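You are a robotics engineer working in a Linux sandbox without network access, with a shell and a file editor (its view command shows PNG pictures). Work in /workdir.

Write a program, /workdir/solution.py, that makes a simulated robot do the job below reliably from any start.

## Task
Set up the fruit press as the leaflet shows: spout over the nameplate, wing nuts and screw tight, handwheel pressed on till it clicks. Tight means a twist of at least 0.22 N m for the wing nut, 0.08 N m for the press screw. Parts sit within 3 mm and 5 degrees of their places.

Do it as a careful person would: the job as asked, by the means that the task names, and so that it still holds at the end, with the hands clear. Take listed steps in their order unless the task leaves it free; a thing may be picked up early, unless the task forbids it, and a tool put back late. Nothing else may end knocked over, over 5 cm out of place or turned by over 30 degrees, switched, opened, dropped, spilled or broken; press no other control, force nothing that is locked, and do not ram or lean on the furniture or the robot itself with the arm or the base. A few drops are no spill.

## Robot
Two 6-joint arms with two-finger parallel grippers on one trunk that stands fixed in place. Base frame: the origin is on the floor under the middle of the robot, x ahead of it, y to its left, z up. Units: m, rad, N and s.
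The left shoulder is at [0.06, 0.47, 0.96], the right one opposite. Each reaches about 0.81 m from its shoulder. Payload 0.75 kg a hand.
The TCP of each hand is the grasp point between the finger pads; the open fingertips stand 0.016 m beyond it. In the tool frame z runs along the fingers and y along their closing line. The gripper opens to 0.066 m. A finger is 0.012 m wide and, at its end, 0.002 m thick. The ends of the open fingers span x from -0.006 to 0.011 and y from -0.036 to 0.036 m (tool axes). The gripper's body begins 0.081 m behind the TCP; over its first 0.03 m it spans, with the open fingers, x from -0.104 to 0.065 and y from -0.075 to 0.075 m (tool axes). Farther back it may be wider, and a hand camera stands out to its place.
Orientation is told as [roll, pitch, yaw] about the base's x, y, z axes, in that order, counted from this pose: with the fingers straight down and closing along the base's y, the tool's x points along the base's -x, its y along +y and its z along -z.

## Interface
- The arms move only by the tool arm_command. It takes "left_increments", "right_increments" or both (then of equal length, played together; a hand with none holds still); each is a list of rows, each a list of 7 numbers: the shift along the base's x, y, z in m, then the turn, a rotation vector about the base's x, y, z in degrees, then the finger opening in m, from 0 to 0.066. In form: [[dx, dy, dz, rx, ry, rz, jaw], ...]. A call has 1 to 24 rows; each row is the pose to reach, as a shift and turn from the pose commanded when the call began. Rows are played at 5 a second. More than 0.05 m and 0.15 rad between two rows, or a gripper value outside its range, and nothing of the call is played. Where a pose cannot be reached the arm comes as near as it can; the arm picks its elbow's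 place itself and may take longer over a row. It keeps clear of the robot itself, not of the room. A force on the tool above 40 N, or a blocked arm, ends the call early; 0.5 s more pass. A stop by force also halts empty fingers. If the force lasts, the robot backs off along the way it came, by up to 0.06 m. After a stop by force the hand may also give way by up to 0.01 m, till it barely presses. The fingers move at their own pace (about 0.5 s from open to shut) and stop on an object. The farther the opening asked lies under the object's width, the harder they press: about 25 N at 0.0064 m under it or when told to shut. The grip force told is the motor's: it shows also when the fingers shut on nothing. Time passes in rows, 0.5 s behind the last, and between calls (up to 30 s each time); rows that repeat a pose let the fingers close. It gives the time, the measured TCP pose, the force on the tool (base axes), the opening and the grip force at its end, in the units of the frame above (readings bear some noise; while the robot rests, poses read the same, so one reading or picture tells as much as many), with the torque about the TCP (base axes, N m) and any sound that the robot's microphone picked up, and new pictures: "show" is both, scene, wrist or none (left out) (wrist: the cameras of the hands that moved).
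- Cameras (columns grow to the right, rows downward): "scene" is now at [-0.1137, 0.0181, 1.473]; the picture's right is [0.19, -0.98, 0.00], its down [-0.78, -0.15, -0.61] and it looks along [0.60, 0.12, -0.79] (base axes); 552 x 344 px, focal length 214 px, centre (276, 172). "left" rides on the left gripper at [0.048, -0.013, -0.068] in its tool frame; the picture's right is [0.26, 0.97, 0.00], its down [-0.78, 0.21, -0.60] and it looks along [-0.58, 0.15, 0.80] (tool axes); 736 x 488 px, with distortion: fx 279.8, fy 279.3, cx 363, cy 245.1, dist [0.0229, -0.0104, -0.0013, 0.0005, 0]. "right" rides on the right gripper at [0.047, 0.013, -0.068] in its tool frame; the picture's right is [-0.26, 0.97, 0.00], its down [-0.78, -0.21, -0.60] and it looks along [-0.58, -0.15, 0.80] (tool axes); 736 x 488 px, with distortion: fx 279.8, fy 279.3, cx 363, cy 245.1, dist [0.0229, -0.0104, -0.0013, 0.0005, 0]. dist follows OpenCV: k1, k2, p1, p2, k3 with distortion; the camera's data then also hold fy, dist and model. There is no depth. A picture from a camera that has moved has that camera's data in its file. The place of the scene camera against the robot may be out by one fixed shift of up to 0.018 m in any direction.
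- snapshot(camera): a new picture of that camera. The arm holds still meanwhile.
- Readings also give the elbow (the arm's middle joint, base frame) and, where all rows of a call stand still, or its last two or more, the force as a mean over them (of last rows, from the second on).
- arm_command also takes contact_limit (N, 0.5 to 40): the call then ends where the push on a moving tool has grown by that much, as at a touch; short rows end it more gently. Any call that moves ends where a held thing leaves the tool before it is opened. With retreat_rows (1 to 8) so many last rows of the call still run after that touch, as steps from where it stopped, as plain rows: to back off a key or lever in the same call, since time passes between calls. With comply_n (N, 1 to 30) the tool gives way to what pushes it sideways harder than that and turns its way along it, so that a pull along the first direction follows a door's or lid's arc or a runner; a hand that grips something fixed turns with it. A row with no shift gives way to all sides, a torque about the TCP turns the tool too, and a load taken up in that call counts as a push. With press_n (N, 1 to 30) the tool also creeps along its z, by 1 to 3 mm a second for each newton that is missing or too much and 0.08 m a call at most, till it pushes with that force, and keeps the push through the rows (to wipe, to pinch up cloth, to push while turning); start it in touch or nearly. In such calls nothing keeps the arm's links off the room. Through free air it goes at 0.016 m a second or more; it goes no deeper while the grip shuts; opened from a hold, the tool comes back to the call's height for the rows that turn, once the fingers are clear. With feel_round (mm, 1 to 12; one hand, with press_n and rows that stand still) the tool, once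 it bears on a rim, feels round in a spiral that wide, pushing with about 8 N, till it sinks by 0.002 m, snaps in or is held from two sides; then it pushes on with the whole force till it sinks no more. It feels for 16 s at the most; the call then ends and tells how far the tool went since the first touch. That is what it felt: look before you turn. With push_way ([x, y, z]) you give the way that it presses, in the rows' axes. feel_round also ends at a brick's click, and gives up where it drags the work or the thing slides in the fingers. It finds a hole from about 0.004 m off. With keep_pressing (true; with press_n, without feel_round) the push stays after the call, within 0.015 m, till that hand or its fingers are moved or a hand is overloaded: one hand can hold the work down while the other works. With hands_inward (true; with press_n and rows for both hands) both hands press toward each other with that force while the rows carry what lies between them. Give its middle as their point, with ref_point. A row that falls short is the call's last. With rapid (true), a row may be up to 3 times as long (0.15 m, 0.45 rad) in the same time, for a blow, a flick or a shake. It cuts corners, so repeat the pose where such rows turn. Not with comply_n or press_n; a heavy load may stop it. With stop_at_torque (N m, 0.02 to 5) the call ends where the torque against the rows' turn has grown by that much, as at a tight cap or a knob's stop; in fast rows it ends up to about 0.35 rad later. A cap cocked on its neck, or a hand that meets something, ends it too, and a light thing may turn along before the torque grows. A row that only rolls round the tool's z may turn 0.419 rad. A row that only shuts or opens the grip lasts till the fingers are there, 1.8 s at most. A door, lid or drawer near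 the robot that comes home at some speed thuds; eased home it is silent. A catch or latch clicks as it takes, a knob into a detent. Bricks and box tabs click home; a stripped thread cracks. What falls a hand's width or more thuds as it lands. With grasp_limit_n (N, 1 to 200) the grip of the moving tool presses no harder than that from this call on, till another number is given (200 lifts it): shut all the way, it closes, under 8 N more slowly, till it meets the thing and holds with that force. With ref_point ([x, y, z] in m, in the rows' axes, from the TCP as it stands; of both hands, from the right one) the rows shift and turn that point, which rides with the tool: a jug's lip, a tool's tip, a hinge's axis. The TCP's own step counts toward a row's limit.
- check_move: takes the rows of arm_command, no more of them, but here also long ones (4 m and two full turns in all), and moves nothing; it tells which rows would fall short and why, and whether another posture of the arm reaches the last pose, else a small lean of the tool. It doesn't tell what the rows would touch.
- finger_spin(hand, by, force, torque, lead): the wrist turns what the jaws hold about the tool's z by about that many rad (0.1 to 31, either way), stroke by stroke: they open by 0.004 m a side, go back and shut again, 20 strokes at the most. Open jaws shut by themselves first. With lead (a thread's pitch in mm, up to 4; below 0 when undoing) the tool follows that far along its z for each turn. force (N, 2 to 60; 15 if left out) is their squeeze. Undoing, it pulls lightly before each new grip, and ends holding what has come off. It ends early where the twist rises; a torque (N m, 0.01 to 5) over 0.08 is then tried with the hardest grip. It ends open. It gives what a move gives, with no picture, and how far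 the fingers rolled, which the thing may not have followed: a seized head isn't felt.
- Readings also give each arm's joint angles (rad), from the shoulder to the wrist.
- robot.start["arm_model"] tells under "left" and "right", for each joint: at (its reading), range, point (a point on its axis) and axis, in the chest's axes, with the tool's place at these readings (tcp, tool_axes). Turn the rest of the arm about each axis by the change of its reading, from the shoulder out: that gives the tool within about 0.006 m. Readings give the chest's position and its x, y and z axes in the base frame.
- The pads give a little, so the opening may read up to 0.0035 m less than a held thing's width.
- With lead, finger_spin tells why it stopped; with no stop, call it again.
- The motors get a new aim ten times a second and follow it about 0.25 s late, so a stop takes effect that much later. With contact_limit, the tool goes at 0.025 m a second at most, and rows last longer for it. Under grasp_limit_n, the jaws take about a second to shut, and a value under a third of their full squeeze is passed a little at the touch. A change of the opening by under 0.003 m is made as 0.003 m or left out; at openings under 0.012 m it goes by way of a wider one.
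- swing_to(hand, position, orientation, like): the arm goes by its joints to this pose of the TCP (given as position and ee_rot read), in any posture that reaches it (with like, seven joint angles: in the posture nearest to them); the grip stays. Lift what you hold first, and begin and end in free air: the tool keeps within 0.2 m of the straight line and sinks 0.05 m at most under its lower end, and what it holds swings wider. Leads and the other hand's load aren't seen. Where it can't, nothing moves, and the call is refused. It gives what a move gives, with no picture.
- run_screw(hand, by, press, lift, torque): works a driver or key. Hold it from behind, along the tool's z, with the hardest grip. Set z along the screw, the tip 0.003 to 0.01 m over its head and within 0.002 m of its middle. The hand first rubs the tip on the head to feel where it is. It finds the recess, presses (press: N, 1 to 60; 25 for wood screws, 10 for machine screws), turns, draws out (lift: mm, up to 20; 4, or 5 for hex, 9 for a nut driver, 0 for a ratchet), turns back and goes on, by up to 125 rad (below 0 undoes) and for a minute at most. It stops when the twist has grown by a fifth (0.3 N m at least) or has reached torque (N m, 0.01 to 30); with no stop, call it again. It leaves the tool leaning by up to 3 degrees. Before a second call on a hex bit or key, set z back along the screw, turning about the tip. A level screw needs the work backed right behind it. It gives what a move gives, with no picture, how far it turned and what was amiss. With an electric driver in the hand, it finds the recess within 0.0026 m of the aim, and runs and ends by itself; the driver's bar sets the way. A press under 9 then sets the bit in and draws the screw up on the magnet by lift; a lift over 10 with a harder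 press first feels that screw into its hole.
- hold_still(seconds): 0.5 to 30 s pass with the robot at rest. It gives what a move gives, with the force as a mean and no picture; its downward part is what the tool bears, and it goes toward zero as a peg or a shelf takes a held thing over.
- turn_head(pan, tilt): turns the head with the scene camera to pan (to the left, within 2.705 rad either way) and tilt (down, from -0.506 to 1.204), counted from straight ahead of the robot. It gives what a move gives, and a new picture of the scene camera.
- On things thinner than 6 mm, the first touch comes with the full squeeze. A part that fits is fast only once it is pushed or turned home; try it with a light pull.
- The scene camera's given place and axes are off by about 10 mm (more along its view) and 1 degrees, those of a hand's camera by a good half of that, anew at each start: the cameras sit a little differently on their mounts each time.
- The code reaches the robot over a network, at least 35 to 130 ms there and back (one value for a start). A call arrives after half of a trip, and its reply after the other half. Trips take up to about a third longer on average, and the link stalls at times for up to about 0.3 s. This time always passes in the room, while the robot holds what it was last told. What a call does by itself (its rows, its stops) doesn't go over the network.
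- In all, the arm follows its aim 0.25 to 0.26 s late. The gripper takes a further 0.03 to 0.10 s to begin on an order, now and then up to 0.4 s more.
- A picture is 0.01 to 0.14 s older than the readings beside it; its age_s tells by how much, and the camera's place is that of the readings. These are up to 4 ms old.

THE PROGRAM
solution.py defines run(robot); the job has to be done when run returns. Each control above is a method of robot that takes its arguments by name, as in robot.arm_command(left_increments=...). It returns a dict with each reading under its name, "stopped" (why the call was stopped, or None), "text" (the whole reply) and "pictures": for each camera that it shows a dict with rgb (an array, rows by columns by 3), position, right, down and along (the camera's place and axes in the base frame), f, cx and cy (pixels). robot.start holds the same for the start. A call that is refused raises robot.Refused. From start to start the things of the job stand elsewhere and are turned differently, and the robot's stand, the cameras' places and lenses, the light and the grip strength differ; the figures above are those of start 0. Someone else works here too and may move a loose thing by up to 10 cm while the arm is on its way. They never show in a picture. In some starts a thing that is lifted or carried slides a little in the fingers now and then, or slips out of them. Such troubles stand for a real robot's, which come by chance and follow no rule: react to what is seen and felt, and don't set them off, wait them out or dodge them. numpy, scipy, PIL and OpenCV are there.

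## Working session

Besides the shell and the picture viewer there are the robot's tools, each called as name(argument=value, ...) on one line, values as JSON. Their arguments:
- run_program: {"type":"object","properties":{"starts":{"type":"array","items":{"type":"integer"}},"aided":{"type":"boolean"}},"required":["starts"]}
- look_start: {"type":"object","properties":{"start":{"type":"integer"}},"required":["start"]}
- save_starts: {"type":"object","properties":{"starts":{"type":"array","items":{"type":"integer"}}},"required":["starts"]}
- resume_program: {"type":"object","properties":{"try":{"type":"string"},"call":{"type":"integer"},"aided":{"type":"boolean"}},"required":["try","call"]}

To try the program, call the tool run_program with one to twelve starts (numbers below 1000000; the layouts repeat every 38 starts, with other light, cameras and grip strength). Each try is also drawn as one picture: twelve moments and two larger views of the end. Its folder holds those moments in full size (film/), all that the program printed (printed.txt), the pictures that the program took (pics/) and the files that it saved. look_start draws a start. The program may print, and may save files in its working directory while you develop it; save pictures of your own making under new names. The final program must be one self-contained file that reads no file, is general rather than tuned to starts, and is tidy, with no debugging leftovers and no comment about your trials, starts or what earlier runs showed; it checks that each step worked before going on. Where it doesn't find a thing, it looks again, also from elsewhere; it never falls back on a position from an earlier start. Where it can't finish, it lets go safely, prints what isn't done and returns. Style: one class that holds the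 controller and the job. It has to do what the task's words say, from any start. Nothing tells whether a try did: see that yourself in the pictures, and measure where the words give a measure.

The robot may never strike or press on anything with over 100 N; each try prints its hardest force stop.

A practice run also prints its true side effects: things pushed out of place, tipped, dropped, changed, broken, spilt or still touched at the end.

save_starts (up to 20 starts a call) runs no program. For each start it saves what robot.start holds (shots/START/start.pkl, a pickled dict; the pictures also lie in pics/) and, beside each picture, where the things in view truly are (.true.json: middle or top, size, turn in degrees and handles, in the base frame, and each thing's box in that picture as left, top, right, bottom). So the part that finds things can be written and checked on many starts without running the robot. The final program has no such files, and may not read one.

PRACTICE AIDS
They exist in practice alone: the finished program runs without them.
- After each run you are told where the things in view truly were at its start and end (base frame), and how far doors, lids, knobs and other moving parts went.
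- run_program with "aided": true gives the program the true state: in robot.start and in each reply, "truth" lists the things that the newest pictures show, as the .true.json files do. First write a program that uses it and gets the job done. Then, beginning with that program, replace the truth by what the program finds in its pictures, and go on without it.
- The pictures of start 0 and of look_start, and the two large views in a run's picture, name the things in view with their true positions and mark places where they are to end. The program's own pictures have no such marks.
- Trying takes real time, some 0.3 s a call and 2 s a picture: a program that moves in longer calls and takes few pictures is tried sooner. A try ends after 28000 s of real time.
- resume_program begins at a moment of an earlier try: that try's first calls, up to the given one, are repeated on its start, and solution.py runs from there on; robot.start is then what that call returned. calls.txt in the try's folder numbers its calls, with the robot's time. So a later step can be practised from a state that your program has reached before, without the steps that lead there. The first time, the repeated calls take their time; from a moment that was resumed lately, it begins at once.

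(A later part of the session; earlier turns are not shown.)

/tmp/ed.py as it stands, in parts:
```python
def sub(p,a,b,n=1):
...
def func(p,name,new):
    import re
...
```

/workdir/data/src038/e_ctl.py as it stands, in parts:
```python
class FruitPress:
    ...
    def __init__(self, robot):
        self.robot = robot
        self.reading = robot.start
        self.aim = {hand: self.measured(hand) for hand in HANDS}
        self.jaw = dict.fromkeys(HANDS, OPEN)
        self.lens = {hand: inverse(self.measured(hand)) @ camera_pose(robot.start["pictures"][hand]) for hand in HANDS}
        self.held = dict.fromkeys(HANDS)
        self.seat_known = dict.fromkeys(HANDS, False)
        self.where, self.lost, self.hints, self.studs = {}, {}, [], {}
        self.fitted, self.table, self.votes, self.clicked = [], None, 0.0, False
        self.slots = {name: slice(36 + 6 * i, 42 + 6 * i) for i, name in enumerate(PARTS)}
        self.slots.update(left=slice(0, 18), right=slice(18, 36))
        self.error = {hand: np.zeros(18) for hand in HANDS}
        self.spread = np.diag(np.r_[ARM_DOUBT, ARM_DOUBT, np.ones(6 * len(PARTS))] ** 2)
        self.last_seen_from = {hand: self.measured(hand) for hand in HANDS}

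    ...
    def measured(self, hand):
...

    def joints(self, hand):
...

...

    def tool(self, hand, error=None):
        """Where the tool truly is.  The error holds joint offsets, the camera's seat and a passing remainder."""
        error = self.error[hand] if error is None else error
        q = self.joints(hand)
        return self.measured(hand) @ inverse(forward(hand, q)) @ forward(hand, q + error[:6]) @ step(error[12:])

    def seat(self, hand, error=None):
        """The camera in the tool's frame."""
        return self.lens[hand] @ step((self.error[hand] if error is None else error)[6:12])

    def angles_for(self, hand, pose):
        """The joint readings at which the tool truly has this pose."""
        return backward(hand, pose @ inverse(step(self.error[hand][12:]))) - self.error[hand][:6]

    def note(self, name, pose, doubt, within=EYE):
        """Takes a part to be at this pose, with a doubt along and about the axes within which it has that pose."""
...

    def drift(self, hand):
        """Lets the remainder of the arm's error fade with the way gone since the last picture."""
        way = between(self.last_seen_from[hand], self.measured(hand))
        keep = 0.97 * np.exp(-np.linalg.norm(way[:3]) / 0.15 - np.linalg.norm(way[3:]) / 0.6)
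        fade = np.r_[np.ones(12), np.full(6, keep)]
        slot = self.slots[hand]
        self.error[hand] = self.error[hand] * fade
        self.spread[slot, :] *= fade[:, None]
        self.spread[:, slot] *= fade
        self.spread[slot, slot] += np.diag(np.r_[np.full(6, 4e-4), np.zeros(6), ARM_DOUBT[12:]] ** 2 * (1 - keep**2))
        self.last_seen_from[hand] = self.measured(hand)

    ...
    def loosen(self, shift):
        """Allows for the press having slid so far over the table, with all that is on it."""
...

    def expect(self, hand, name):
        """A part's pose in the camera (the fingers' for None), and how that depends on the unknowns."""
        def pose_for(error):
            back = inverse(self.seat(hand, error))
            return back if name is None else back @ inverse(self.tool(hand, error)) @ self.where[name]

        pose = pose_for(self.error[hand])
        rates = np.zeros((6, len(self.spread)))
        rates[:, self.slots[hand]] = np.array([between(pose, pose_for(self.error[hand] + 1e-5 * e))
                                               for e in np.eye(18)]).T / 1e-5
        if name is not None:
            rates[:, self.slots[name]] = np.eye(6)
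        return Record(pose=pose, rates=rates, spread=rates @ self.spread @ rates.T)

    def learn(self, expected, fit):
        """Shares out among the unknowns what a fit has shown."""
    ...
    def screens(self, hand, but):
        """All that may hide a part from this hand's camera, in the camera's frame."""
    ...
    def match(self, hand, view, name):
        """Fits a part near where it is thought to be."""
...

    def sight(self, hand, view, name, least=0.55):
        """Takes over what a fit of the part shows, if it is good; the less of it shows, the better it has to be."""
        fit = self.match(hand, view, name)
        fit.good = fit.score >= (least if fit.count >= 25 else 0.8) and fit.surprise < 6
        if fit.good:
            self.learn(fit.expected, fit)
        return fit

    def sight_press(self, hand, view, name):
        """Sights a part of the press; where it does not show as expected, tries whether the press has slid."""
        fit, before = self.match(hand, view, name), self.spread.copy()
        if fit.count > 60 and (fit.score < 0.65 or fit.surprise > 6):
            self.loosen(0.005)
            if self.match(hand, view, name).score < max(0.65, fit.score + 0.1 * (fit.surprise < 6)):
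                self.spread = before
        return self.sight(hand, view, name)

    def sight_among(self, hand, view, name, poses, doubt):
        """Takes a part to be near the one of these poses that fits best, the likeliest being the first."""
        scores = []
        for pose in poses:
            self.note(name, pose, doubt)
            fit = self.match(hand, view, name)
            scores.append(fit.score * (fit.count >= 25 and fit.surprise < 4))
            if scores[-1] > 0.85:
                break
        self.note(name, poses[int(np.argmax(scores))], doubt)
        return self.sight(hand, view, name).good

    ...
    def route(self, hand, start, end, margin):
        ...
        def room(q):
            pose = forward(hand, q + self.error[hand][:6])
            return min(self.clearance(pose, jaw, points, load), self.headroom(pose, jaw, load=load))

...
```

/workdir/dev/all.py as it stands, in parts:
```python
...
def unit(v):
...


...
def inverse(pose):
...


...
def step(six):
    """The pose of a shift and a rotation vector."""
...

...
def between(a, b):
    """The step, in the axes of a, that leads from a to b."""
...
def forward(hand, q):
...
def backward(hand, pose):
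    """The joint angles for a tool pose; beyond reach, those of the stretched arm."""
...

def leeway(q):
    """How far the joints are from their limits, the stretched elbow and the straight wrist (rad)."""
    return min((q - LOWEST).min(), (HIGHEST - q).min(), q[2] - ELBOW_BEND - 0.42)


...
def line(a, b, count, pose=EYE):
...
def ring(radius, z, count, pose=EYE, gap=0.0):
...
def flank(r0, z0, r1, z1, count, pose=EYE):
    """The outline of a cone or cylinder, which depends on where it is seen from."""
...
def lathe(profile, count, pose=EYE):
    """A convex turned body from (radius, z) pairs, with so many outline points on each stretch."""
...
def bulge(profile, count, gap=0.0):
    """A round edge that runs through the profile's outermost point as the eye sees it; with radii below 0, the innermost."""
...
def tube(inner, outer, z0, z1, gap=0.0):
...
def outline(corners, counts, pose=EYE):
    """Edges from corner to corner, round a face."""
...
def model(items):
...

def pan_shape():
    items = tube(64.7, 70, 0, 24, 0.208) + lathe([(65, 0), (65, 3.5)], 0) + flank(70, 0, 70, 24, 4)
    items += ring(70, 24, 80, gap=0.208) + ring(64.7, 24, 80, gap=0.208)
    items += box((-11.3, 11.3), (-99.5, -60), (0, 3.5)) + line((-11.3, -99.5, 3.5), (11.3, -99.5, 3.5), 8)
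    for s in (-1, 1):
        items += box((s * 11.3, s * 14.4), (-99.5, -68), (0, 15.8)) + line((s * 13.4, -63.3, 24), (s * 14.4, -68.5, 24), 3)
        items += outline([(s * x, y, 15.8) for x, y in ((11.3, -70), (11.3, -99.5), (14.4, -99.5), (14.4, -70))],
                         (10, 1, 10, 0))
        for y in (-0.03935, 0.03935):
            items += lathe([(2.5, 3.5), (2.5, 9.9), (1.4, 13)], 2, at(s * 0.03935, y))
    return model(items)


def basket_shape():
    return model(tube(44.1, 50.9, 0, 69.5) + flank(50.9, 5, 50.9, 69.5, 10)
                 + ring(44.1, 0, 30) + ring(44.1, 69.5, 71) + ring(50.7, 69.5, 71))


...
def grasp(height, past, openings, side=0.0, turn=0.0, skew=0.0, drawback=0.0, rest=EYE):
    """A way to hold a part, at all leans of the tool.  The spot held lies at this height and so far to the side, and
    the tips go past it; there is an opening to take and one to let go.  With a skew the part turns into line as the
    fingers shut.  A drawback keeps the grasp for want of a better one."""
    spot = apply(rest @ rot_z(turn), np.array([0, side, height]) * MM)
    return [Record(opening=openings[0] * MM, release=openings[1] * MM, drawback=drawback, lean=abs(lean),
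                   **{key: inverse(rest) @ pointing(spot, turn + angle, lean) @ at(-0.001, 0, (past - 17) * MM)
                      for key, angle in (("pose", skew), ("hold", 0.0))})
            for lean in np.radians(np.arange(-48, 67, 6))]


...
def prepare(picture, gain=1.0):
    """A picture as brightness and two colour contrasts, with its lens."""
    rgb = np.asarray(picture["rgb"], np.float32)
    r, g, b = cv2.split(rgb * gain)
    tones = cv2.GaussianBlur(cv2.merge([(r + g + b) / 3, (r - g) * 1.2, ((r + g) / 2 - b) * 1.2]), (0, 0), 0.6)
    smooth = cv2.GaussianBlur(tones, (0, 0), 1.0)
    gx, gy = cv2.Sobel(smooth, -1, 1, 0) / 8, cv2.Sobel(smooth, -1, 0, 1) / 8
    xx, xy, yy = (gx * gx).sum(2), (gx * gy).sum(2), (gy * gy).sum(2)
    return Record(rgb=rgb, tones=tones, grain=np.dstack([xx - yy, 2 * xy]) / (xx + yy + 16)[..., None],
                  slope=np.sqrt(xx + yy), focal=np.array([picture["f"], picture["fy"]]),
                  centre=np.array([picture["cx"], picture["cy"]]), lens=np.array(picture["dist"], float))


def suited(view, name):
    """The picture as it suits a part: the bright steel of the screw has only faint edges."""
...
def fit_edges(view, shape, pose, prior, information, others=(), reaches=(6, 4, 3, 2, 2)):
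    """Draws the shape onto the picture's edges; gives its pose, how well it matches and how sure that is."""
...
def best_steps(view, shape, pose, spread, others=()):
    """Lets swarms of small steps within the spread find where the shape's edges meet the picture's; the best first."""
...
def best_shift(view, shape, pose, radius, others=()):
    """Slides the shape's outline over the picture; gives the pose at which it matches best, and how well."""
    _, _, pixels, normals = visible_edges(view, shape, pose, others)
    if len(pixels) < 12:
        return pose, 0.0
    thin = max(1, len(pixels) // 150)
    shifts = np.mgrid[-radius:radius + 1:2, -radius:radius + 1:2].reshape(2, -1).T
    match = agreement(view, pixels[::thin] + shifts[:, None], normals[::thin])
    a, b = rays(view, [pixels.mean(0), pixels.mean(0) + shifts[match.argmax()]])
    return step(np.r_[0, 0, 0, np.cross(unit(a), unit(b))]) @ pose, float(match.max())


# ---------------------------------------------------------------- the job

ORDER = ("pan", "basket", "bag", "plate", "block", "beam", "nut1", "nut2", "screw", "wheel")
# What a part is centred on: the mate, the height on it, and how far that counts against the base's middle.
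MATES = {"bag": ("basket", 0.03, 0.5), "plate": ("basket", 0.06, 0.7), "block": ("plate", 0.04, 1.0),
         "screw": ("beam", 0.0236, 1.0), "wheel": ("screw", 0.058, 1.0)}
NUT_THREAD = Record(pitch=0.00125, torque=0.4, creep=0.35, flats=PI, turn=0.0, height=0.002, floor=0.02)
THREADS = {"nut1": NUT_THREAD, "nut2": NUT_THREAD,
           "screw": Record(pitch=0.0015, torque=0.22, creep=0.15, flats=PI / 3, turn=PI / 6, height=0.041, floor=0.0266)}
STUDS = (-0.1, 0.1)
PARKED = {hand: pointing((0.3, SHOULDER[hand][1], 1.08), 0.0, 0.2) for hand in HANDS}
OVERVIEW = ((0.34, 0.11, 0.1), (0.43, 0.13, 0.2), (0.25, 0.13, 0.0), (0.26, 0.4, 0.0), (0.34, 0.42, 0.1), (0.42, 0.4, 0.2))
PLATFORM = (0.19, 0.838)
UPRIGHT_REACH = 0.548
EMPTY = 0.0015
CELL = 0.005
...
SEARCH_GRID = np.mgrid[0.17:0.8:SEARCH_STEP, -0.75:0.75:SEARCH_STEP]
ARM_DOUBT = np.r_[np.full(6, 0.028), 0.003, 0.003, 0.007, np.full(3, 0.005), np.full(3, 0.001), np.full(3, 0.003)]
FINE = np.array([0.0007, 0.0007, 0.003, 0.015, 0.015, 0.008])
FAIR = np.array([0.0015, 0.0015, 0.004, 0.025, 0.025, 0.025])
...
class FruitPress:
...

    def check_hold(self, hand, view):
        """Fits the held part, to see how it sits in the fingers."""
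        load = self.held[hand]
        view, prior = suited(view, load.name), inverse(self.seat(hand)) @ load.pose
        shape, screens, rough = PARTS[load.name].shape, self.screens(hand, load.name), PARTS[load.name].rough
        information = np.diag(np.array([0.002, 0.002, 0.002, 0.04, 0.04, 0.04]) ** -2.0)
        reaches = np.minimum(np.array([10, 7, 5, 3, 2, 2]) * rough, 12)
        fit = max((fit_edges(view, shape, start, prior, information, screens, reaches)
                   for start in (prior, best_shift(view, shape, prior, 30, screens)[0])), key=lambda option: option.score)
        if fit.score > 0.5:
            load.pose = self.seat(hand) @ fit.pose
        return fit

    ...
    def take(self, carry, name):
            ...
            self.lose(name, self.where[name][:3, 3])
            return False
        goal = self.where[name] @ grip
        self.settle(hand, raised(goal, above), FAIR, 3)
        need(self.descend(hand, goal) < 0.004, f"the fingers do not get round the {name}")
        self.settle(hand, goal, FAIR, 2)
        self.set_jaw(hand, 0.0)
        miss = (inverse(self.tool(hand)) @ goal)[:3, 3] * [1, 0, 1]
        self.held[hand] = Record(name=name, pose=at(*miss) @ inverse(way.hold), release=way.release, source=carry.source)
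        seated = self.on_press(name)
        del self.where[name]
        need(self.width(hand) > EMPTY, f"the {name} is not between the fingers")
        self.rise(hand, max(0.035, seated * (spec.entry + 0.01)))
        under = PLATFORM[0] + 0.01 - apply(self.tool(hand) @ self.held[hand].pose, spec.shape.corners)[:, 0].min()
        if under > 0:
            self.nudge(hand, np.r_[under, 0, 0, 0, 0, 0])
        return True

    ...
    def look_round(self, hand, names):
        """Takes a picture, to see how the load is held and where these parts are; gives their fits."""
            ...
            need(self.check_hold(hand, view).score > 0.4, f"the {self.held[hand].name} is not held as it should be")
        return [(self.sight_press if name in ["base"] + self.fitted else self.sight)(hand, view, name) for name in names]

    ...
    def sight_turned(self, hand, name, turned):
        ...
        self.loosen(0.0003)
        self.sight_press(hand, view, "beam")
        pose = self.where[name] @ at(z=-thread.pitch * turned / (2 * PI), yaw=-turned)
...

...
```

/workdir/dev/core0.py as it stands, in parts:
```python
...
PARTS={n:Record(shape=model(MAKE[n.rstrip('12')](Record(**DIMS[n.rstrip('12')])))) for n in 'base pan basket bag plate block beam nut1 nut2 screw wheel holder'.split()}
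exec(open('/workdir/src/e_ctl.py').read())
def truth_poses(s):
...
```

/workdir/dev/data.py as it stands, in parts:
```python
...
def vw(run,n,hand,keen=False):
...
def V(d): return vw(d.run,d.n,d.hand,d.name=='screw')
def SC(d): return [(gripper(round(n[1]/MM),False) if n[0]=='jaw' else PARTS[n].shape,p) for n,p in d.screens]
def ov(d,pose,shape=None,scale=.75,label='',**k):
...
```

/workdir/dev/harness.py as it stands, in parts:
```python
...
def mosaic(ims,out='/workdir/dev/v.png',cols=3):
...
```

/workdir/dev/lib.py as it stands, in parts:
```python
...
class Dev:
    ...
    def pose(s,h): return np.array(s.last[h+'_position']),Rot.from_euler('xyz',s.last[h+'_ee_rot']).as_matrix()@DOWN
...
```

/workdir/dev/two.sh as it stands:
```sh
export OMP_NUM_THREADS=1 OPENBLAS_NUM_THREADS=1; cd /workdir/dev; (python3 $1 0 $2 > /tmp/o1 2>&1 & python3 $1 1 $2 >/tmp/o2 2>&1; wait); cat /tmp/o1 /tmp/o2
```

View /workdir/dev/v0.png

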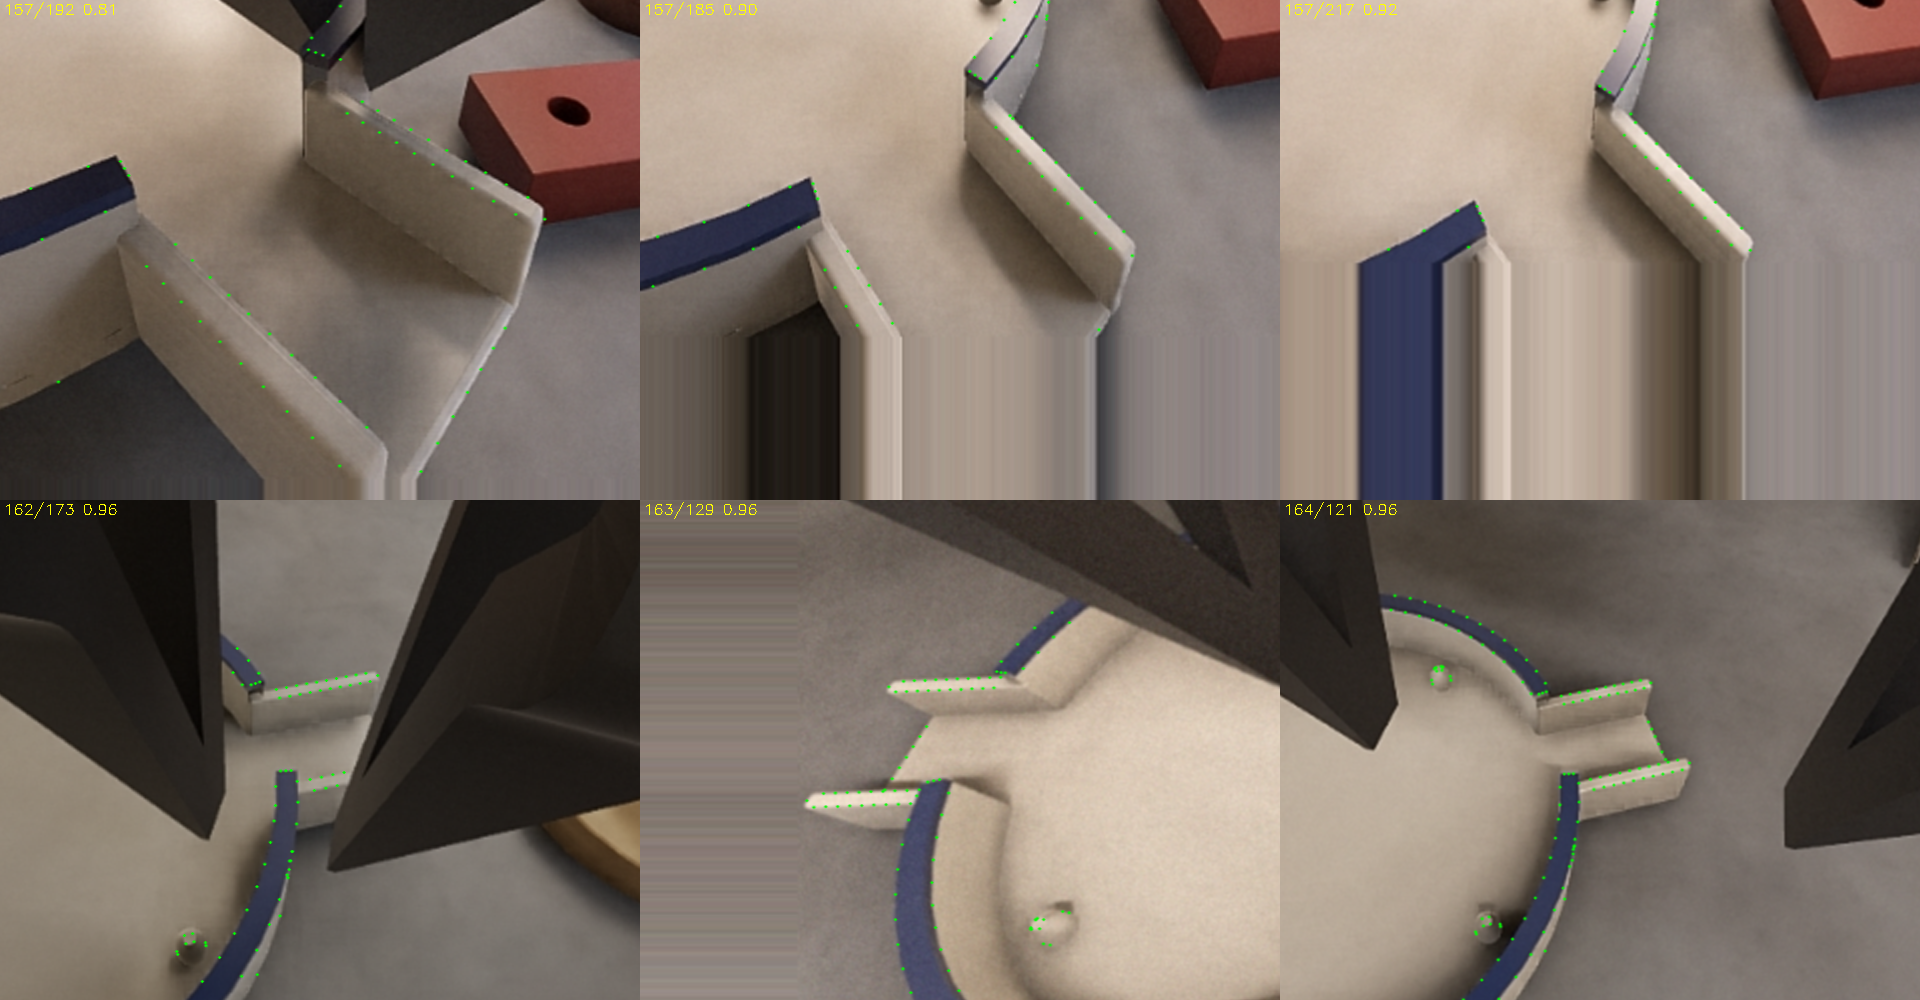

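```bash
cd /workdir/dev; python3 - <<'EOF'
from ed import *
func('b_parts','pan_shape','''def pan_shape():
    items = tube(65.6, 70, 0, 24, 0.197) + lathe([(66, 0), (66, 3.5)], 0) + flank(69.9, 0, 69.9, 22, 4)
    items += bulge([(70, 22), (70, 24)], 80, 0.2) + bulge([(-65.4, 22), (-65.4, 24)], 80, 0.2) + ring(69.9, 1.4, 30, gap=0.25)
    items += box((-12.7, 12.7), (-99.8, -60), (0, 3.5)) + line((-12.7, -99.8, 3.5), (12.7, -99.8, 3.5), 8)
    for s in (-1, 1):
        items += box((s * 12.7, s * 15.8), (-99.8, -68), (0, 17.6)) + line((s * 12.8, -64.1, 24), (s * 13.7, -68.6, 24), 3)
        items += outline([(s * x, y, 17.6) for x, y in ((12.7, -70), (12.7, -99.8), (15.8, -99.8), (15.8, -70))],
                         (10, 1, 10, 0))
        for y in (-0.0397, 0.0397):
            items += lathe([(3, 3.5), (3, 9.5), (1.15, 12)], 2, at(s * 0.0397, y)) + ring(1.15, 12, 4, at(s * 0.0397, y))
    return model(items)
''')
func('b_parts','basket_shape','''def basket_shape():
    return model(tube(44, 50.8, 0, 69.2) + flank(50.7, 5, 50.7, 69.2, 10)
                 + ring(43.9, 0, 30) + ring(43.9, 69.2, 71) + ring(50.7, 69.2, 71))
''')
sub('a_geom','''def leeway(q):''','''def mounted(hand, six):
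    """The move of a whole arm whose shoulder sits off by this step."""
    return at(*SHOULDER[hand]) @ step(six) @ at(*-SHOULDER[hand])


def leeway(q):''')
sub('d_const','''ARM_DOUBT = np.r_[np.full(6, 0.028), 0.003, 0.003, 0.007, np.full(3, 0.005), np.full(3, 0.001), np.full(3, 0.003)]
''','''# An arm's unknowns: its joints' offsets, the camera's seat, the shoulder's mount, and a remainder that passes.
JOINTS, SEAT, MOUNT, REMAINDER = (slice(first, first + 6) for first in range(0, 24, 6))
ARM_DOUBT = np.r_[[28] * 6, 3, 3, 7, 5, 5, 5, 4.5, 2.5, 2, 4, 7, 2, 1, 1, 1, 3, 3, 3] * 0.001
''')
sub('d_const','''FINE = ''','''HOLD_DOUBT = np.array([0.002, 0.002, 0.002, 0.04, 0.04, 0.04])
FINE = ''')
sub('e_ctl','''slice(36 + 6 * i, 42 + 6 * i)''','''slice(48 + 6 * i, 54 + 6 * i)''')
sub('e_ctl','''left=slice(0, 18), right=slice(18, 36)''','''left=slice(0, 24), right=slice(24, 48)''')
sub('e_ctl','''np.zeros(18) for hand''','''np.zeros(24) for hand''')
sub('e_ctl','''for e in np.eye(18)''','''for e in np.eye(24)''')
func('e_ctl','tool','''    def tool(self, hand, error=None):
        """Where the tool truly is."""
        error = self.error[hand] if error is None else error
        q = self.joints(hand)
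        read = self.measured(hand) @ inverse(forward(hand, q))
        return mounted(hand, error[MOUNT]) @ read @ forward(hand, q + error[JOINTS]) @ step(error[REMAINDER])
''')
sub('e_ctl','''else error)[6:12])''','''else error)[SEAT])''')
func('e_ctl','angles_for','''    def angles_for(self, hand, pose):
        """The joint readings at which the tool truly has this pose."""
        error = self.error[hand]
        return backward(hand, mounted(hand, -error[MOUNT]) @ pose @ step(-error[REMAINDER])) - error[JOINTS]
''')
sub('e_ctl','''fade = np.r_[np.ones(12), np.full(6, keep)]''','''fade = np.r_[np.ones(18), np.full(6, keep)]''')
sub('e_ctl','''np.zeros(6), ARM_DOUBT[12:]] ** 2''','''np.zeros(12), ARM_DOUBT[REMAINDER]] ** 2''')
sub('e_ctl','''            pose = forward(hand, q + self.error[hand][:6])
''','''            pose = mounted(hand, self.error[hand][MOUNT]) @ forward(hand, q + self.error[hand][JOINTS])
''')
func('e_ctl','loosen','''    def loosen(self, shift, name="base"):
        """Allows for a part having slid so far; the press slides as a whole."""
        whole = name in ["base"] + self.fitted
        centre, rates = at(*self.where["base" if whole else name][:3, 3]), np.zeros((len(self.spread), 3))
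        slides = [centre @ slide @ inverse(centre) for slide in (at(1e-5), at(y=1e-5), at(yaw=(7e-5 if whole else 2e-4)))]
        for other in ["base"] + list(filter(self.on_press, PARTS)) if whole else [name]:
            rates[self.slots[other]] = np.transpose([between(self.where[other], slide @ self.where[other]) for slide in slides])
        self.spread += rates @ rates.T * (shift / 1e-5) ** 2
''')
sub('c_cam','''    return step(np.r_[0, 0, 0, np.cross(unit(a), unit(b))]) @ pose, float(match.max())
''','''    return step(np.r_[0, 0, 0, np.cross(unit(a), unit(b))]) @ pose, float(match.max())


def fit_part(view, name, prior, spread, others, thorough=True):
    """Fits a part within the spread about a pose; a thorough fit tries more starts where the first leaves doubt."""
    def fit_from(start, reaches):
        fit = fit_edges(view, shape, start, prior, information, others, np.maximum(reaches, 2 * PARTS[name].rough))
        fit.surprise = np.sqrt(between(prior, fit.pose) @ information @ between(prior, fit.pose))
        return fit

    view, shape, information = suited(view, name), PARTS[name].shape, np.linalg.inv(spread)
    blur = 280 * np.sqrt(np.linalg.eigvalsh(spread[:3, :3])[-1]) / np.linalg.norm(prior[:3, 3])
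    start = best_shift(view, shape, prior, int(min(3 * blur, 70)), others)[0] if blur > 1.5 else prior
    fits = [fit_from(start, (10, 8, 6, 4, 3, 2, 2) if blur > 8 else (5, 4, 3, 2, 2))]
    if thorough and fits[0].score < 0.9:
        fits += [fit_from(start, (4, 3, 2, 2)) for start in best_steps(view, shape, prior, spread, others)]
    return max(fits, key=lambda fit: fit.score - 0.015 * fit.surprise)
''')
sub('c_cam','''return Record(rgb=rgb, tones=tones, grain''','''return Record(rgb=rgb, tones=tones, anchored=False, grain''')
func('e_ctl','match','''    def match(self, hand, view, name, thorough=True):
        """Fits a part near where it is thought to be."""
        expected = self.expect(hand, name)
        fit = fit_part(view, name, expected.pose, expected.spread, self.screens(hand, name), thorough)
        fit.expected = expected
        return fit
''')
func('e_ctl','sight','''    def sight(self, hand, view, name, least=0.55):
        """Takes over what a fit of the part shows, if it is good; the less of it shows, the better it has to be.
        Where the part does not show as expected, tries whether it has slid or the arm is farther off."""
        fit, before = self.match(hand, view, name), self.spread.copy()
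        if fit.count > 50 and (fit.score < 0.72 or fit.surprise > 4.5):
            self.loosen(0.004, name)
            if not view.anchored:
                self.spread[self.slots[hand], self.slots[hand]][REMAINDER, REMAINDER] += np.diag(2 * ARM_DOUBT[REMAINDER]) ** 2
            wider = self.match(hand, view, name)
            if wider.score > max(0.65, fit.score + (0.1 if fit.surprise < 4.5 else -0.03)):
                fit = wider
            else:
                self.spread = before
        fit.good = fit.score >= (least if fit.count >= 25 else 0.8) and fit.surprise < 6
        if fit.good:
            self.learn(fit.expected, fit)
            view.anchored |= fit.count > 100
        return fit
''')
s=open('/workdir/src/e_ctl.py').read();a=s.index('    def sight_press');b=s.index('    def sight_among');open('/workdir/src/e_ctl.py','w').write(s[:a]+s[b:])
sub('e_ctl','''            self.note(name, pose, doubt)
            fit = self.match(hand, view, name)
''','''            self.note(name, pose, doubt)
            fit = self.match(hand, view, name, len(poses) < 8)
''')
sub('e_find','''            fit = self.match(hand, view, name)
            fit.start''','''            fit = self.match(hand, view, name, False)
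            fit.start''')
func('f_skill','check_hold','''    def check_hold(self, hand, view):
        """Fits the held part, to see how it sits in the fingers; if need be, allows for it having slid."""
        load, fits = self.held[hand], []
        for doubt in (HOLD_DOUBT, 2.5 * HOLD_DOUBT):
            if not fits or fits[0].score < 0.7:
                fits.append(fit_part(view, load.name, inverse(self.seat(hand)) @ load.pose, np.diag(doubt**2),
                                     self.screens(hand, load.name)))
        fit = fits[-1] if fits[-1].score > fits[0].score + 0.1 else fits[0]
        if fit.score > 0.5:
            load.pose = self.seat(hand) @ fit.pose
        return fit
''')
sub('g_job','''[(self.sight_press if name in ["base"] + self.fitted else self.sight)(hand, view, name) for name in names]''','''[self.sight(hand, view, name) for name in names]''')
sub('g_job','self.sight_press(hand, view, "beam")','self.sight(hand, view, "beam")')
EOF
cat > t24.py <<'EOF'
from data import *
rows=[]
for d in [d for d in D if d.count>=25 and (d.held or np.linalg.norm(d.pose[:3,3])<.24) and not(d.on and d.name in('beam','nut1','nut2','screw') and d.n%3)][int(sys.argv[1])::2]:
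    v=vw(d.run,d.n,d.hand);v.keen=V(d);sc=SC(d)
    sp=np.diag(HOLD_DOUBT**2) if d.held else d.spread
    f=fit_part(v,d.name,d.prior,sp,sc);wide=np.diag((2.5*HOLD_DOUBT)**2) if d.held else sp+np.diag([.004]*3+[.006,.006,.08])**2
    g=fit_part(v,d.name,d.prior,wide,sc)
    # a false prior: the part 6 cm aside
    R=PARTS[d.name].rest;h=fit_part(v,d.name,d.prior@inverse(R)@at(.06*np.cos(d.n),.06*np.sin(d.n))@R,wide,sc)
    rows.append(dict(name=d.name,held=d.held,on=d.on,run=d.run,n=d.n,old=d.score,new=f.score,wide=g.score,count=f.count,false=h.score if h.count>50 else np.nan,pose=f.pose,wpose=g.pose,opose=d.pose))
pickle.dump(rows,open(f'/tmp/r{sys.argv[1]}.pkl','wb'))
EOF
cat > t24s.py <<'EOF'
from data import *
R=[Record(**r) for k in (0,1) for r in pickle.load(open(f'/tmp/r{k}.pkl','rb'))]
P=lambda a,q=(0,10,50,90):' '.join(f'{x:.2f}' for x in np.nanpercentile(a,q))
for name in PARTS:
  for lab,f in(('near',lambda d:not d.held and not d.on),('held',lambda d:d.held),('on',lambda d:d.on)):
    r=[x for x in R if x.name==name and f(x)]
    if r: print(name.ljust(6),lab.ljust(4),f'{len(r):3d}','old',P([x.old for x in r]),'| new',P([x.new for x in r]),'| wide',P([x.wide for x in r]),'| false',P([x.false for x in r]+[0],(50,90,100)))
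EOF
time sh two.sh t24.py; python3 t24s.py
```

```text
base   near 131 old 0.22 0.73 0.93 0.97 | new 0.22 0.81 0.93 0.97 | wide 0.75 0.86 0.94 0.98 | false 0.22 0.30 0.41
pan    near  35 old 0.23 0.46 0.60 0.70 | new 0.41 0.69 0.93 0.96 | wide 0.89 0.92 0.96 0.98 | false 0.08 0.11 0.17
pan    held  44 old 0.27 0.36 0.69 0.75 | new 0.57 0.68 0.92 0.97 | wide 0.58 0.72 0.93 0.97 | false 0.14 0.23 0.35
pan    on    70 old 0.10 0.36 0.54 0.78 | new 0.22 0.35 0.77 0.94 | wide 0.73 0.79 0.91 0.96 | false 0.09 0.19 0.33
basket near  17 old 0.10 0.24 0.74 0.80 | new 0.11 0.69 0.77 0.81 | wide 0.14 0.70 0.77 0.82 | false 0.15 0.24 0.35
basket held  25 old 0.54 0.58 0.75 0.82 | new 0.54 0.59 0.79 0.87 | wide 0.54 0.59 0.79 0.88 | false 0.20 0.30 0.33
basket on    32 old 0.33 0.64 0.76 0.84 | new 0.59 0.67 0.79 0.83 | wide 0.69 0.73 0.79 0.85 | false 0.18 0.27 0.35
plate  near  10 old 0.90 0.91 0.94 0.97 | new 0.90 0.91 0.94 0.97 | wide 0.91 0.91 0.94 0.97 | false 0.05 0.07 0.08
plate  held  20 old 0.80 0.82 0.89 0.94 | new 0.80 0.82 0.89 0.94 | wide 0.81 0.83 0.89 0.93 | false 0.16 0.32 0.48
plate  on    18 old 0.47 0.64 0.81 0.88 | new 0.47 0.64 0.82 0.89 | wide 0.62 0.73 0.84 0.90 | false 0.20 0.26 0.29
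block  near  14 old 0.02 0.82 0.96 1.00 | new 0.02 0.82 0.96 1.00 | wide 0.10 0.82 0.97 1.00 | false 0.02 0.14 0.15
block  held  21 old 0.72 0.84 0.90 0.97 | new 0.74 0.85 0.90 0.98 | wide 0.78 0.85 0.90 0.98 | false 0.22 0.36 0.56
block  on     5 old 0.86 0.88 0.91 0.93 | new 0.87 0.89 0.91 0.93 | wide 0.87 0.89 0.91 0.94 | false 0.21 0.25 0.25
beam   near  46 old 0.10 0.82 0.93 0.96 | new 0.12 0.83 0.93 0.96 | wide 0.35 0.85 0.93 0.97 | false 0.26 0.39 0.55
beam   held  46 old 0.44 0.80 0.90 0.94 | new 0.46 0.84 0.90 0.94 | wide 0.53 0.84 0.90 0.94 | false 0.28 0.60 0.63
beam   on    91 old 0.41 0.70 0.80 0.96 | new 0.41 0.72 0.82 0.96 | wide 0.68 0.75 0.85 0.96 | false 0.25 0.45 0.59
bag    near  10 old 0.88 0.89 0.93 0.94 | new 0.88 0.90 0.92 0.94 | wide 0.90 0.90 0.92 0.94 | false 0.06 0.19 0.19
bag    held  20 old 0.78 0.80 0.94 1.00 | new 0.80 0.83 0.95 0.98 | wide 0.81 0.84 0.94 0.98 | false 0.28 0.40 0.47
bag    on     5 old 0.75 0.77 0.82 0.88 | new 0.79 0.79 0.83 0.88 | wide 0.79 0.79 0.83 0.87 | false 0.44 0.57 0.61
wheel  near   8 old 0.90 0.92 0.94 0.95 | new 0.92 0.93 0.94 0.95 | wide 0.90 0.92 0.94 0.96 | false 0.03 0.06 0.07
wheel  held  16 old 0.76 0.76 0.82 0.87 | new 0.76 0.77 0.82 0.88 | wide 0.73 0.76 0.83 0.87 | false 0.11 0.26 0.28
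wheel  on    12 old 0.67 0.69 0.80 0.86 | new 0.67 0.70 0.81 0.86 | wide 0.78 0.79 0.84 0.87 | false 0.09 0.25 0.26
nut1   near  18 old 0.78 0.78 0.84 0.90 | new 0.78 0.79 0.84 0.90 | wide 0.80 0.81 0.85 0.91 | false 0.00 0.04 0.27
nut1   held  24 old 0.76 0.77 0.84 0.92 | new 0.78 0.80 0.85 0.92 | wide 0.76 0.79 0.85 0.92 | false 0.04 0.36 0.41
nut1   on    25 old 0.75 0.79 0.85 0.92 | new 0.77 0.80 0.85 0.92 | wide 0.75 0.80 0.86 0.92 | false 0.18 0.41 0.49
nut2   near  16 old 0.73 0.77 0.82 0.89 | new 0.74 0.79 0.83 0.89 | wide 0.79 0.81 0.84 0.87 | false 0.02 0.14 0.17
nut2   held  24 old 0.74 0.77 0.83 0.90 | new 0.77 0.78 0.83 0.91 | wide 0.74 0.78 0.85 0.91 | false 0.21 0.33 0.41
nut2   on    28 old 0.56 0.72 0.79 0.85 | new 0.56 0.72 0.79 0.87 | wide 0.57 0.75 0.81 0.86 | false 0.10 0.30 0.41
screw  near  21 old 0.21 0.26 0.75 0.79 | new 0.26 0.29 0.75 0.79 | wide 0.27 0.30 0.74 0.79 | false 0.16 0.25 0.34
screw  held  23 old 0.30 0.42 0.89 0.95 | new 0.39 0.42 0.90 0.95 | wide 0.40 0.42 0.89 0.94 | false 0.31 0.47 0.52
screw  on    20 old 0.47 0.70 0.95 0.98 | new 0.50 0.72 0.95 0.98 | wide 0.63 0.82 0.96 0.99 | false 0.36 0.45 0.54
real	1m43.597s
user	3m22.815s
sys	0m2.009s
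```

```bash
cd /workdir/dev; cat > t24v.py <<'EOF'
from data import *
R=[Record(**r) for k in (0,1) for r in pickle.load(open(f'/tmp/r{k}.pkl','rb'))]
ims=[];seen=set()
for r in sorted(R,key=lambda r:r.wide):
    if r.wide<.66 and (r.run,r.name,r.held,r.n//12) not in seen:
        seen.add((r.run,r.name,r.held,r.n//12));d=[d for d in D if (d.run,d.n,d.name,d.held)==(r.run,r.n,r.name,r.held)][0];ims.append(ov(d,r.wpose,None,.65,f'{r.name} {"held" if r.held else ""} {r.wide:.2f}'))
print(len(ims));mosaic(ims[:20],cols=4)
EOF
python3 t24v.py
```

```text
17
```

View /workdir/dev/v.png

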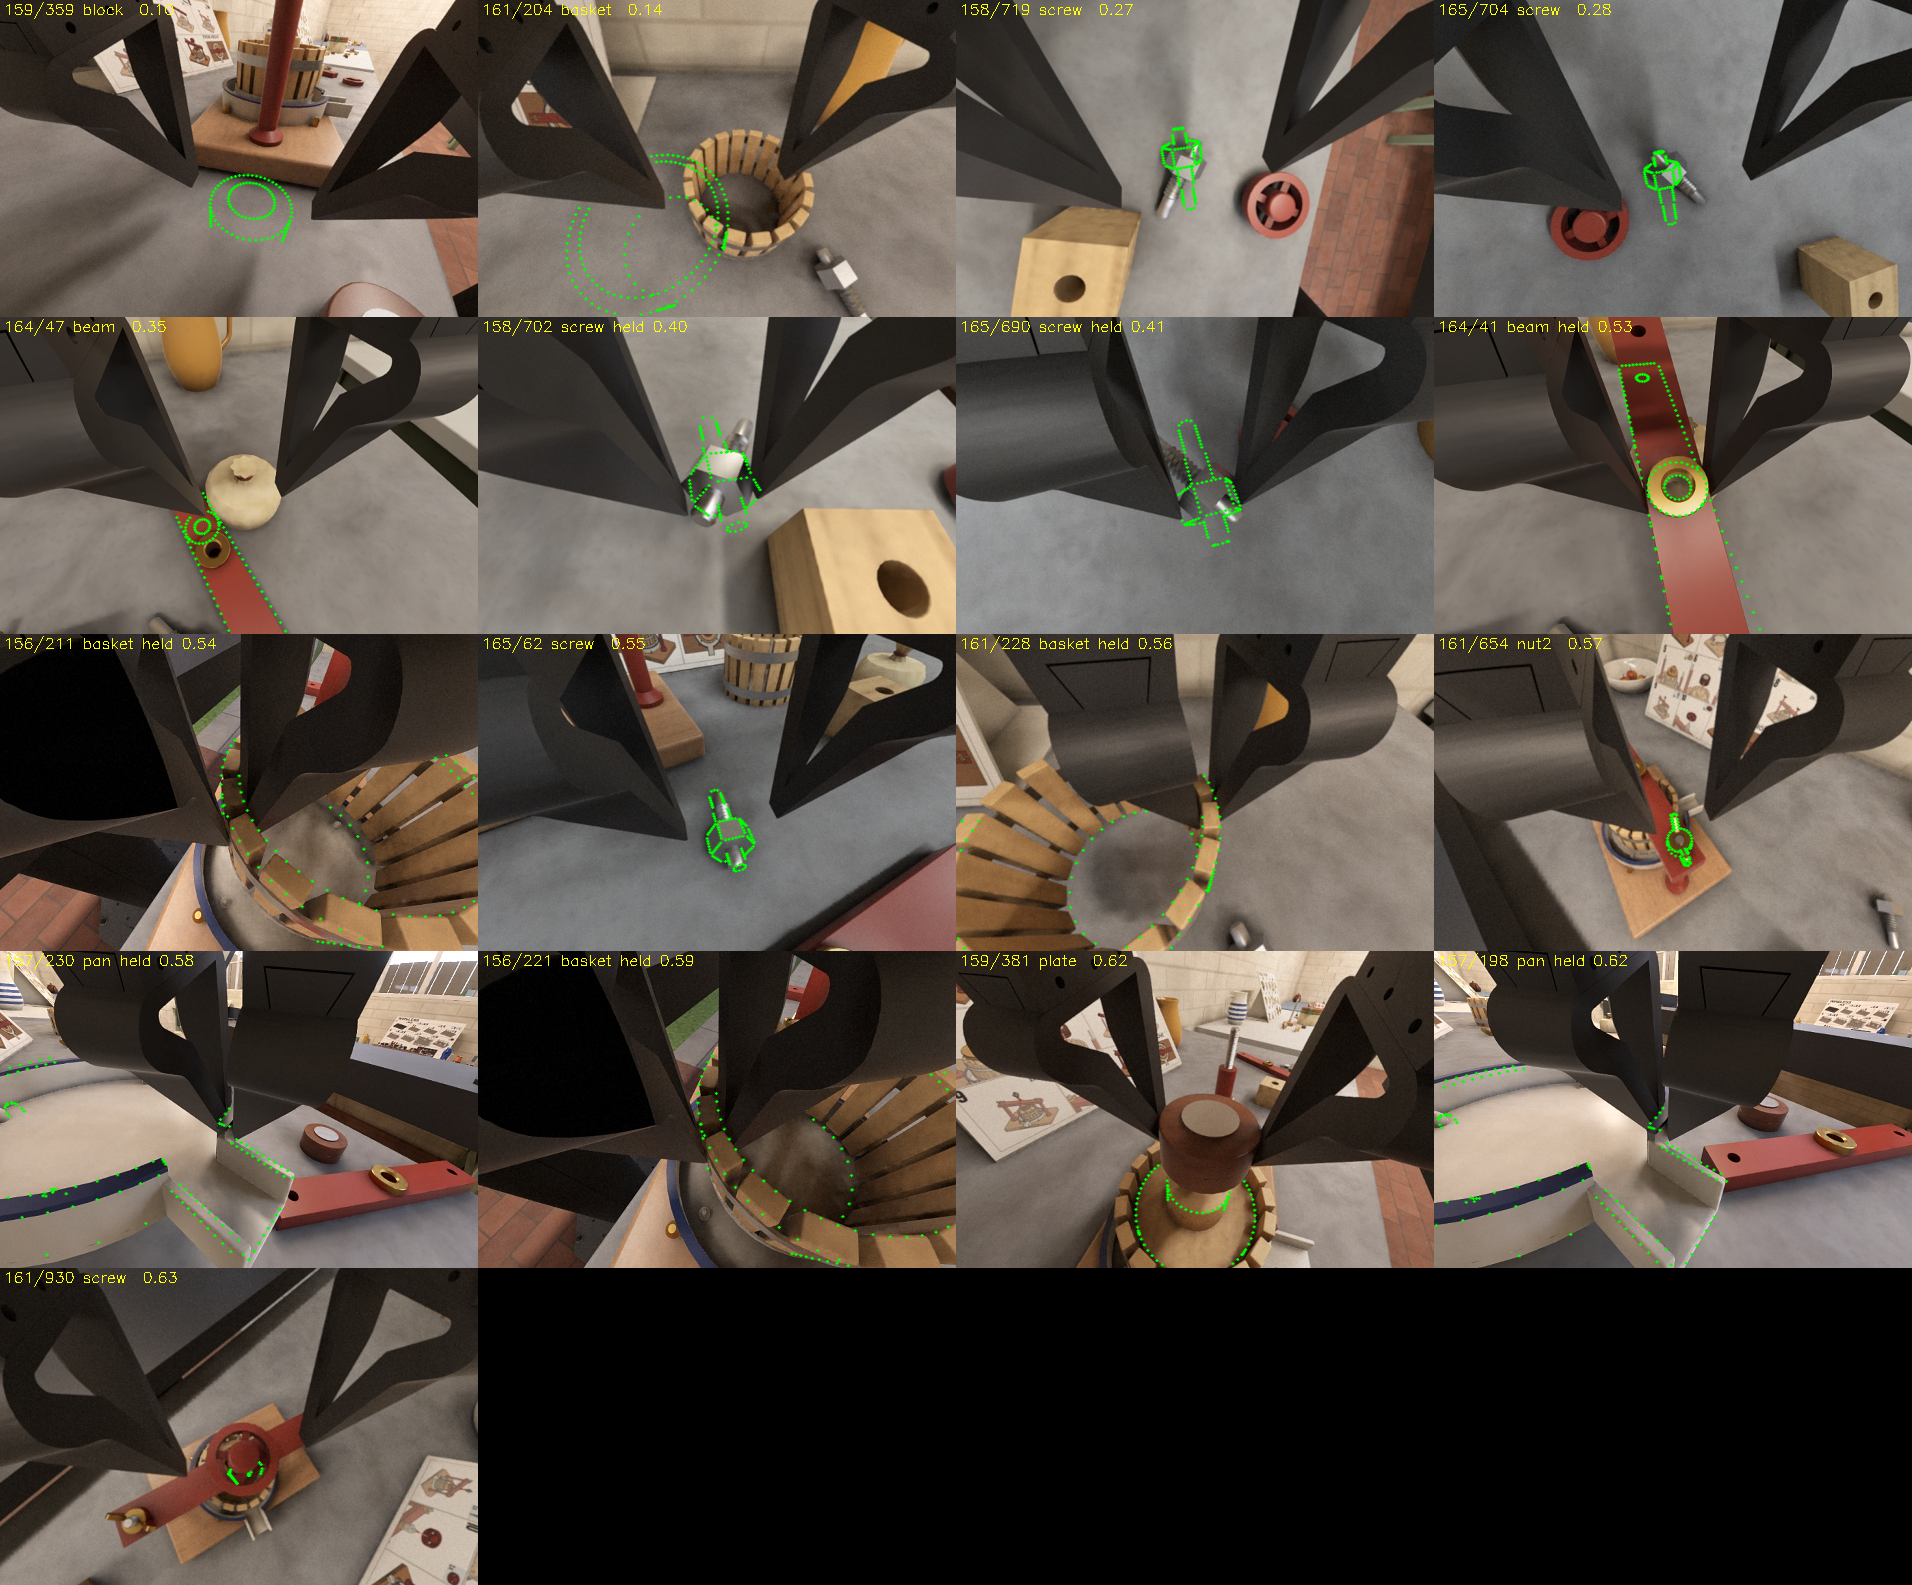

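```bash
cd /workdir/dev; python3 - <<'EOF'
from ed import *
sub('d_const','''HOLD_DOUBT = np.array([0.002, 0.002, 0.002, 0.04, 0.04, 0.04])''','''HOLD_DOUBT = np.array([0.0015, 0.0012, 0.0015, 0.04, 0.06, 0.04])''')
func('f_skill','check_hold','''    def check_hold(self, hand, view):
        """Fits the held part, to see how it sits in the fingers; if need be, allows for it having slid."""
        load, best = self.held[hand], Record(score=-1.0)
        for pose, doubt in [(load.pose, HOLD_DOUBT), (load.pose, 2.5 * HOLD_DOUBT)] + [(pose, 2.5 * HOLD_DOUBT) for pose in load.skewed]:
            if best.score < 0.72:
                slides = np.array([between(pose, step(0.01 * six) @ pose) / 0.01 for six in np.diag(doubt)])
                fit = fit_part(view, load.name, inverse(self.seat(hand)) @ pose, slides.T @ slides, self.screens(hand, load.name))
                best = fit if fit.score > best.score + 0.07 else best
        if best.score > 0.5:
            load.pose = self.seat(hand) @ best.pose
        return best
''')
sub('f_skill','''        self.held[hand] = Record(name=name, pose=at(*miss) @ inverse(way.hold), release=way.release, source=carry.source)
''','''        poses = [at(*miss) @ inverse(pose) for pose in (way.hold, way.pose)]
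        self.held[hand] = Record(name=name, pose=poses[0], skewed=poses[1:] * way.skewed, release=way.release, source=carry.source)
''')
sub('b_grip','''drawback=drawback, lean=abs(lean),''','''drawback=drawback, lean=abs(lean), skewed=bool(skew),''')
EOF
cat > t25.py <<'EOF'
from data import *
rows=[]
for d in [d for d in D if d.count>=25 and d.held][int(sys.argv[1])::2]:
    v=vw(d.run,d.n,d.hand);v.keen=V(d);sc=SC(d);seat=inverse(sc[0][1]);pose=seat@d.prior;F=[]
    for doubt in(HOLD_DOUBT,2.5*HOLD_DOUBT):
        slides = np.array([between(pose, step(0.01 * six) @ pose) / 0.01 for six in np.diag(doubt)]);F.append(fit_part(v,d.name,d.prior,slides.T@slides,sc))
    f,g=F
    rows.append(dict(name=d.name,held=d.held,on=d.on,run=d.run,n=d.n,old=d.score,new=f.score,wide=max(f.score,g.score),count=f.count,false=0,pose=f.pose,wpose=max(F,key=lambda f:f.score).pose,opose=d.pose))
pickle.dump(rows,open(f'/tmp/r{sys.argv[1]}.pkl','wb'))
EOF
sh two.sh t25.py; python3 t24s.py; sed -i 's/r.wide<.66/r.wide<.76/' t24v.py; python3 t24v.py
```

```text
pan    held  44 old 0.27 0.36 0.69 0.75 | new 0.63 0.75 0.93 0.96 | wide 0.64 0.77 0.94 0.97 | false 0.00 0.00 0.00
basket held  25 old 0.54 0.58 0.75 0.82 | new 0.59 0.70 0.79 0.86 | wide 0.59 0.70 0.79 0.86 | false 0.00 0.00 0.00
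plate  held  20 old 0.80 0.82 0.89 0.94 | new 0.81 0.82 0.89 0.94 | wide 0.81 0.82 0.89 0.94 | false 0.00 0.00 0.00
block  held  21 old 0.72 0.84 0.90 0.97 | new 0.77 0.86 0.90 0.97 | wide 0.77 0.86 0.90 0.98 | false 0.00 0.00 0.00
beam   held  46 old 0.44 0.80 0.90 0.94 | new 0.61 0.85 0.90 0.94 | wide 0.61 0.85 0.90 0.94 | false 0.00 0.00 0.00
bag    held  20 old 0.78 0.80 0.94 1.00 | new 0.80 0.83 0.95 0.99 | wide 0.80 0.84 0.95 0.99 | false 0.00 0.00 0.00
wheel  held  16 old 0.76 0.76 0.82 0.87 | new 0.75 0.76 0.82 0.88 | wide 0.75 0.77 0.83 0.88 | false 0.00 0.00 0.00
nut1   held  24 old 0.76 0.77 0.84 0.92 | new 0.76 0.78 0.84 0.93 | wide 0.77 0.79 0.86 0.94 | false 0.00 0.00 0.00
nut2   held  24 old 0.74 0.77 0.83 0.90 | new 0.72 0.77 0.84 0.91 | wide 0.75 0.78 0.85 0.92 | false 0.00 0.00 0.00
screw  held  23 old 0.30 0.42 0.89 0.95 | new 0.34 0.41 0.90 0.95 | wide 0.42 0.46 0.91 0.95 | false 0.00 0.00 0.00
12Traceback (most recent call last):
  File "<stdin>", line 19, in <module>
  File "/workdir/dev/ed.py", line 2, in sub
    p='/workdir/src/'+p+'.py';s=open(p).read();assert s.count(a)>=1,(p,a);assert n==0 or s.count(a)==n,(p,a,s.count(a));open(p,'w').write(s.replace(a,b))
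                                                      ^^^^^^^^^^^^^
AssertionError: ('/workdir/src/b_grip.py', 'drawback=drawback, lean=abs(lean),')
```

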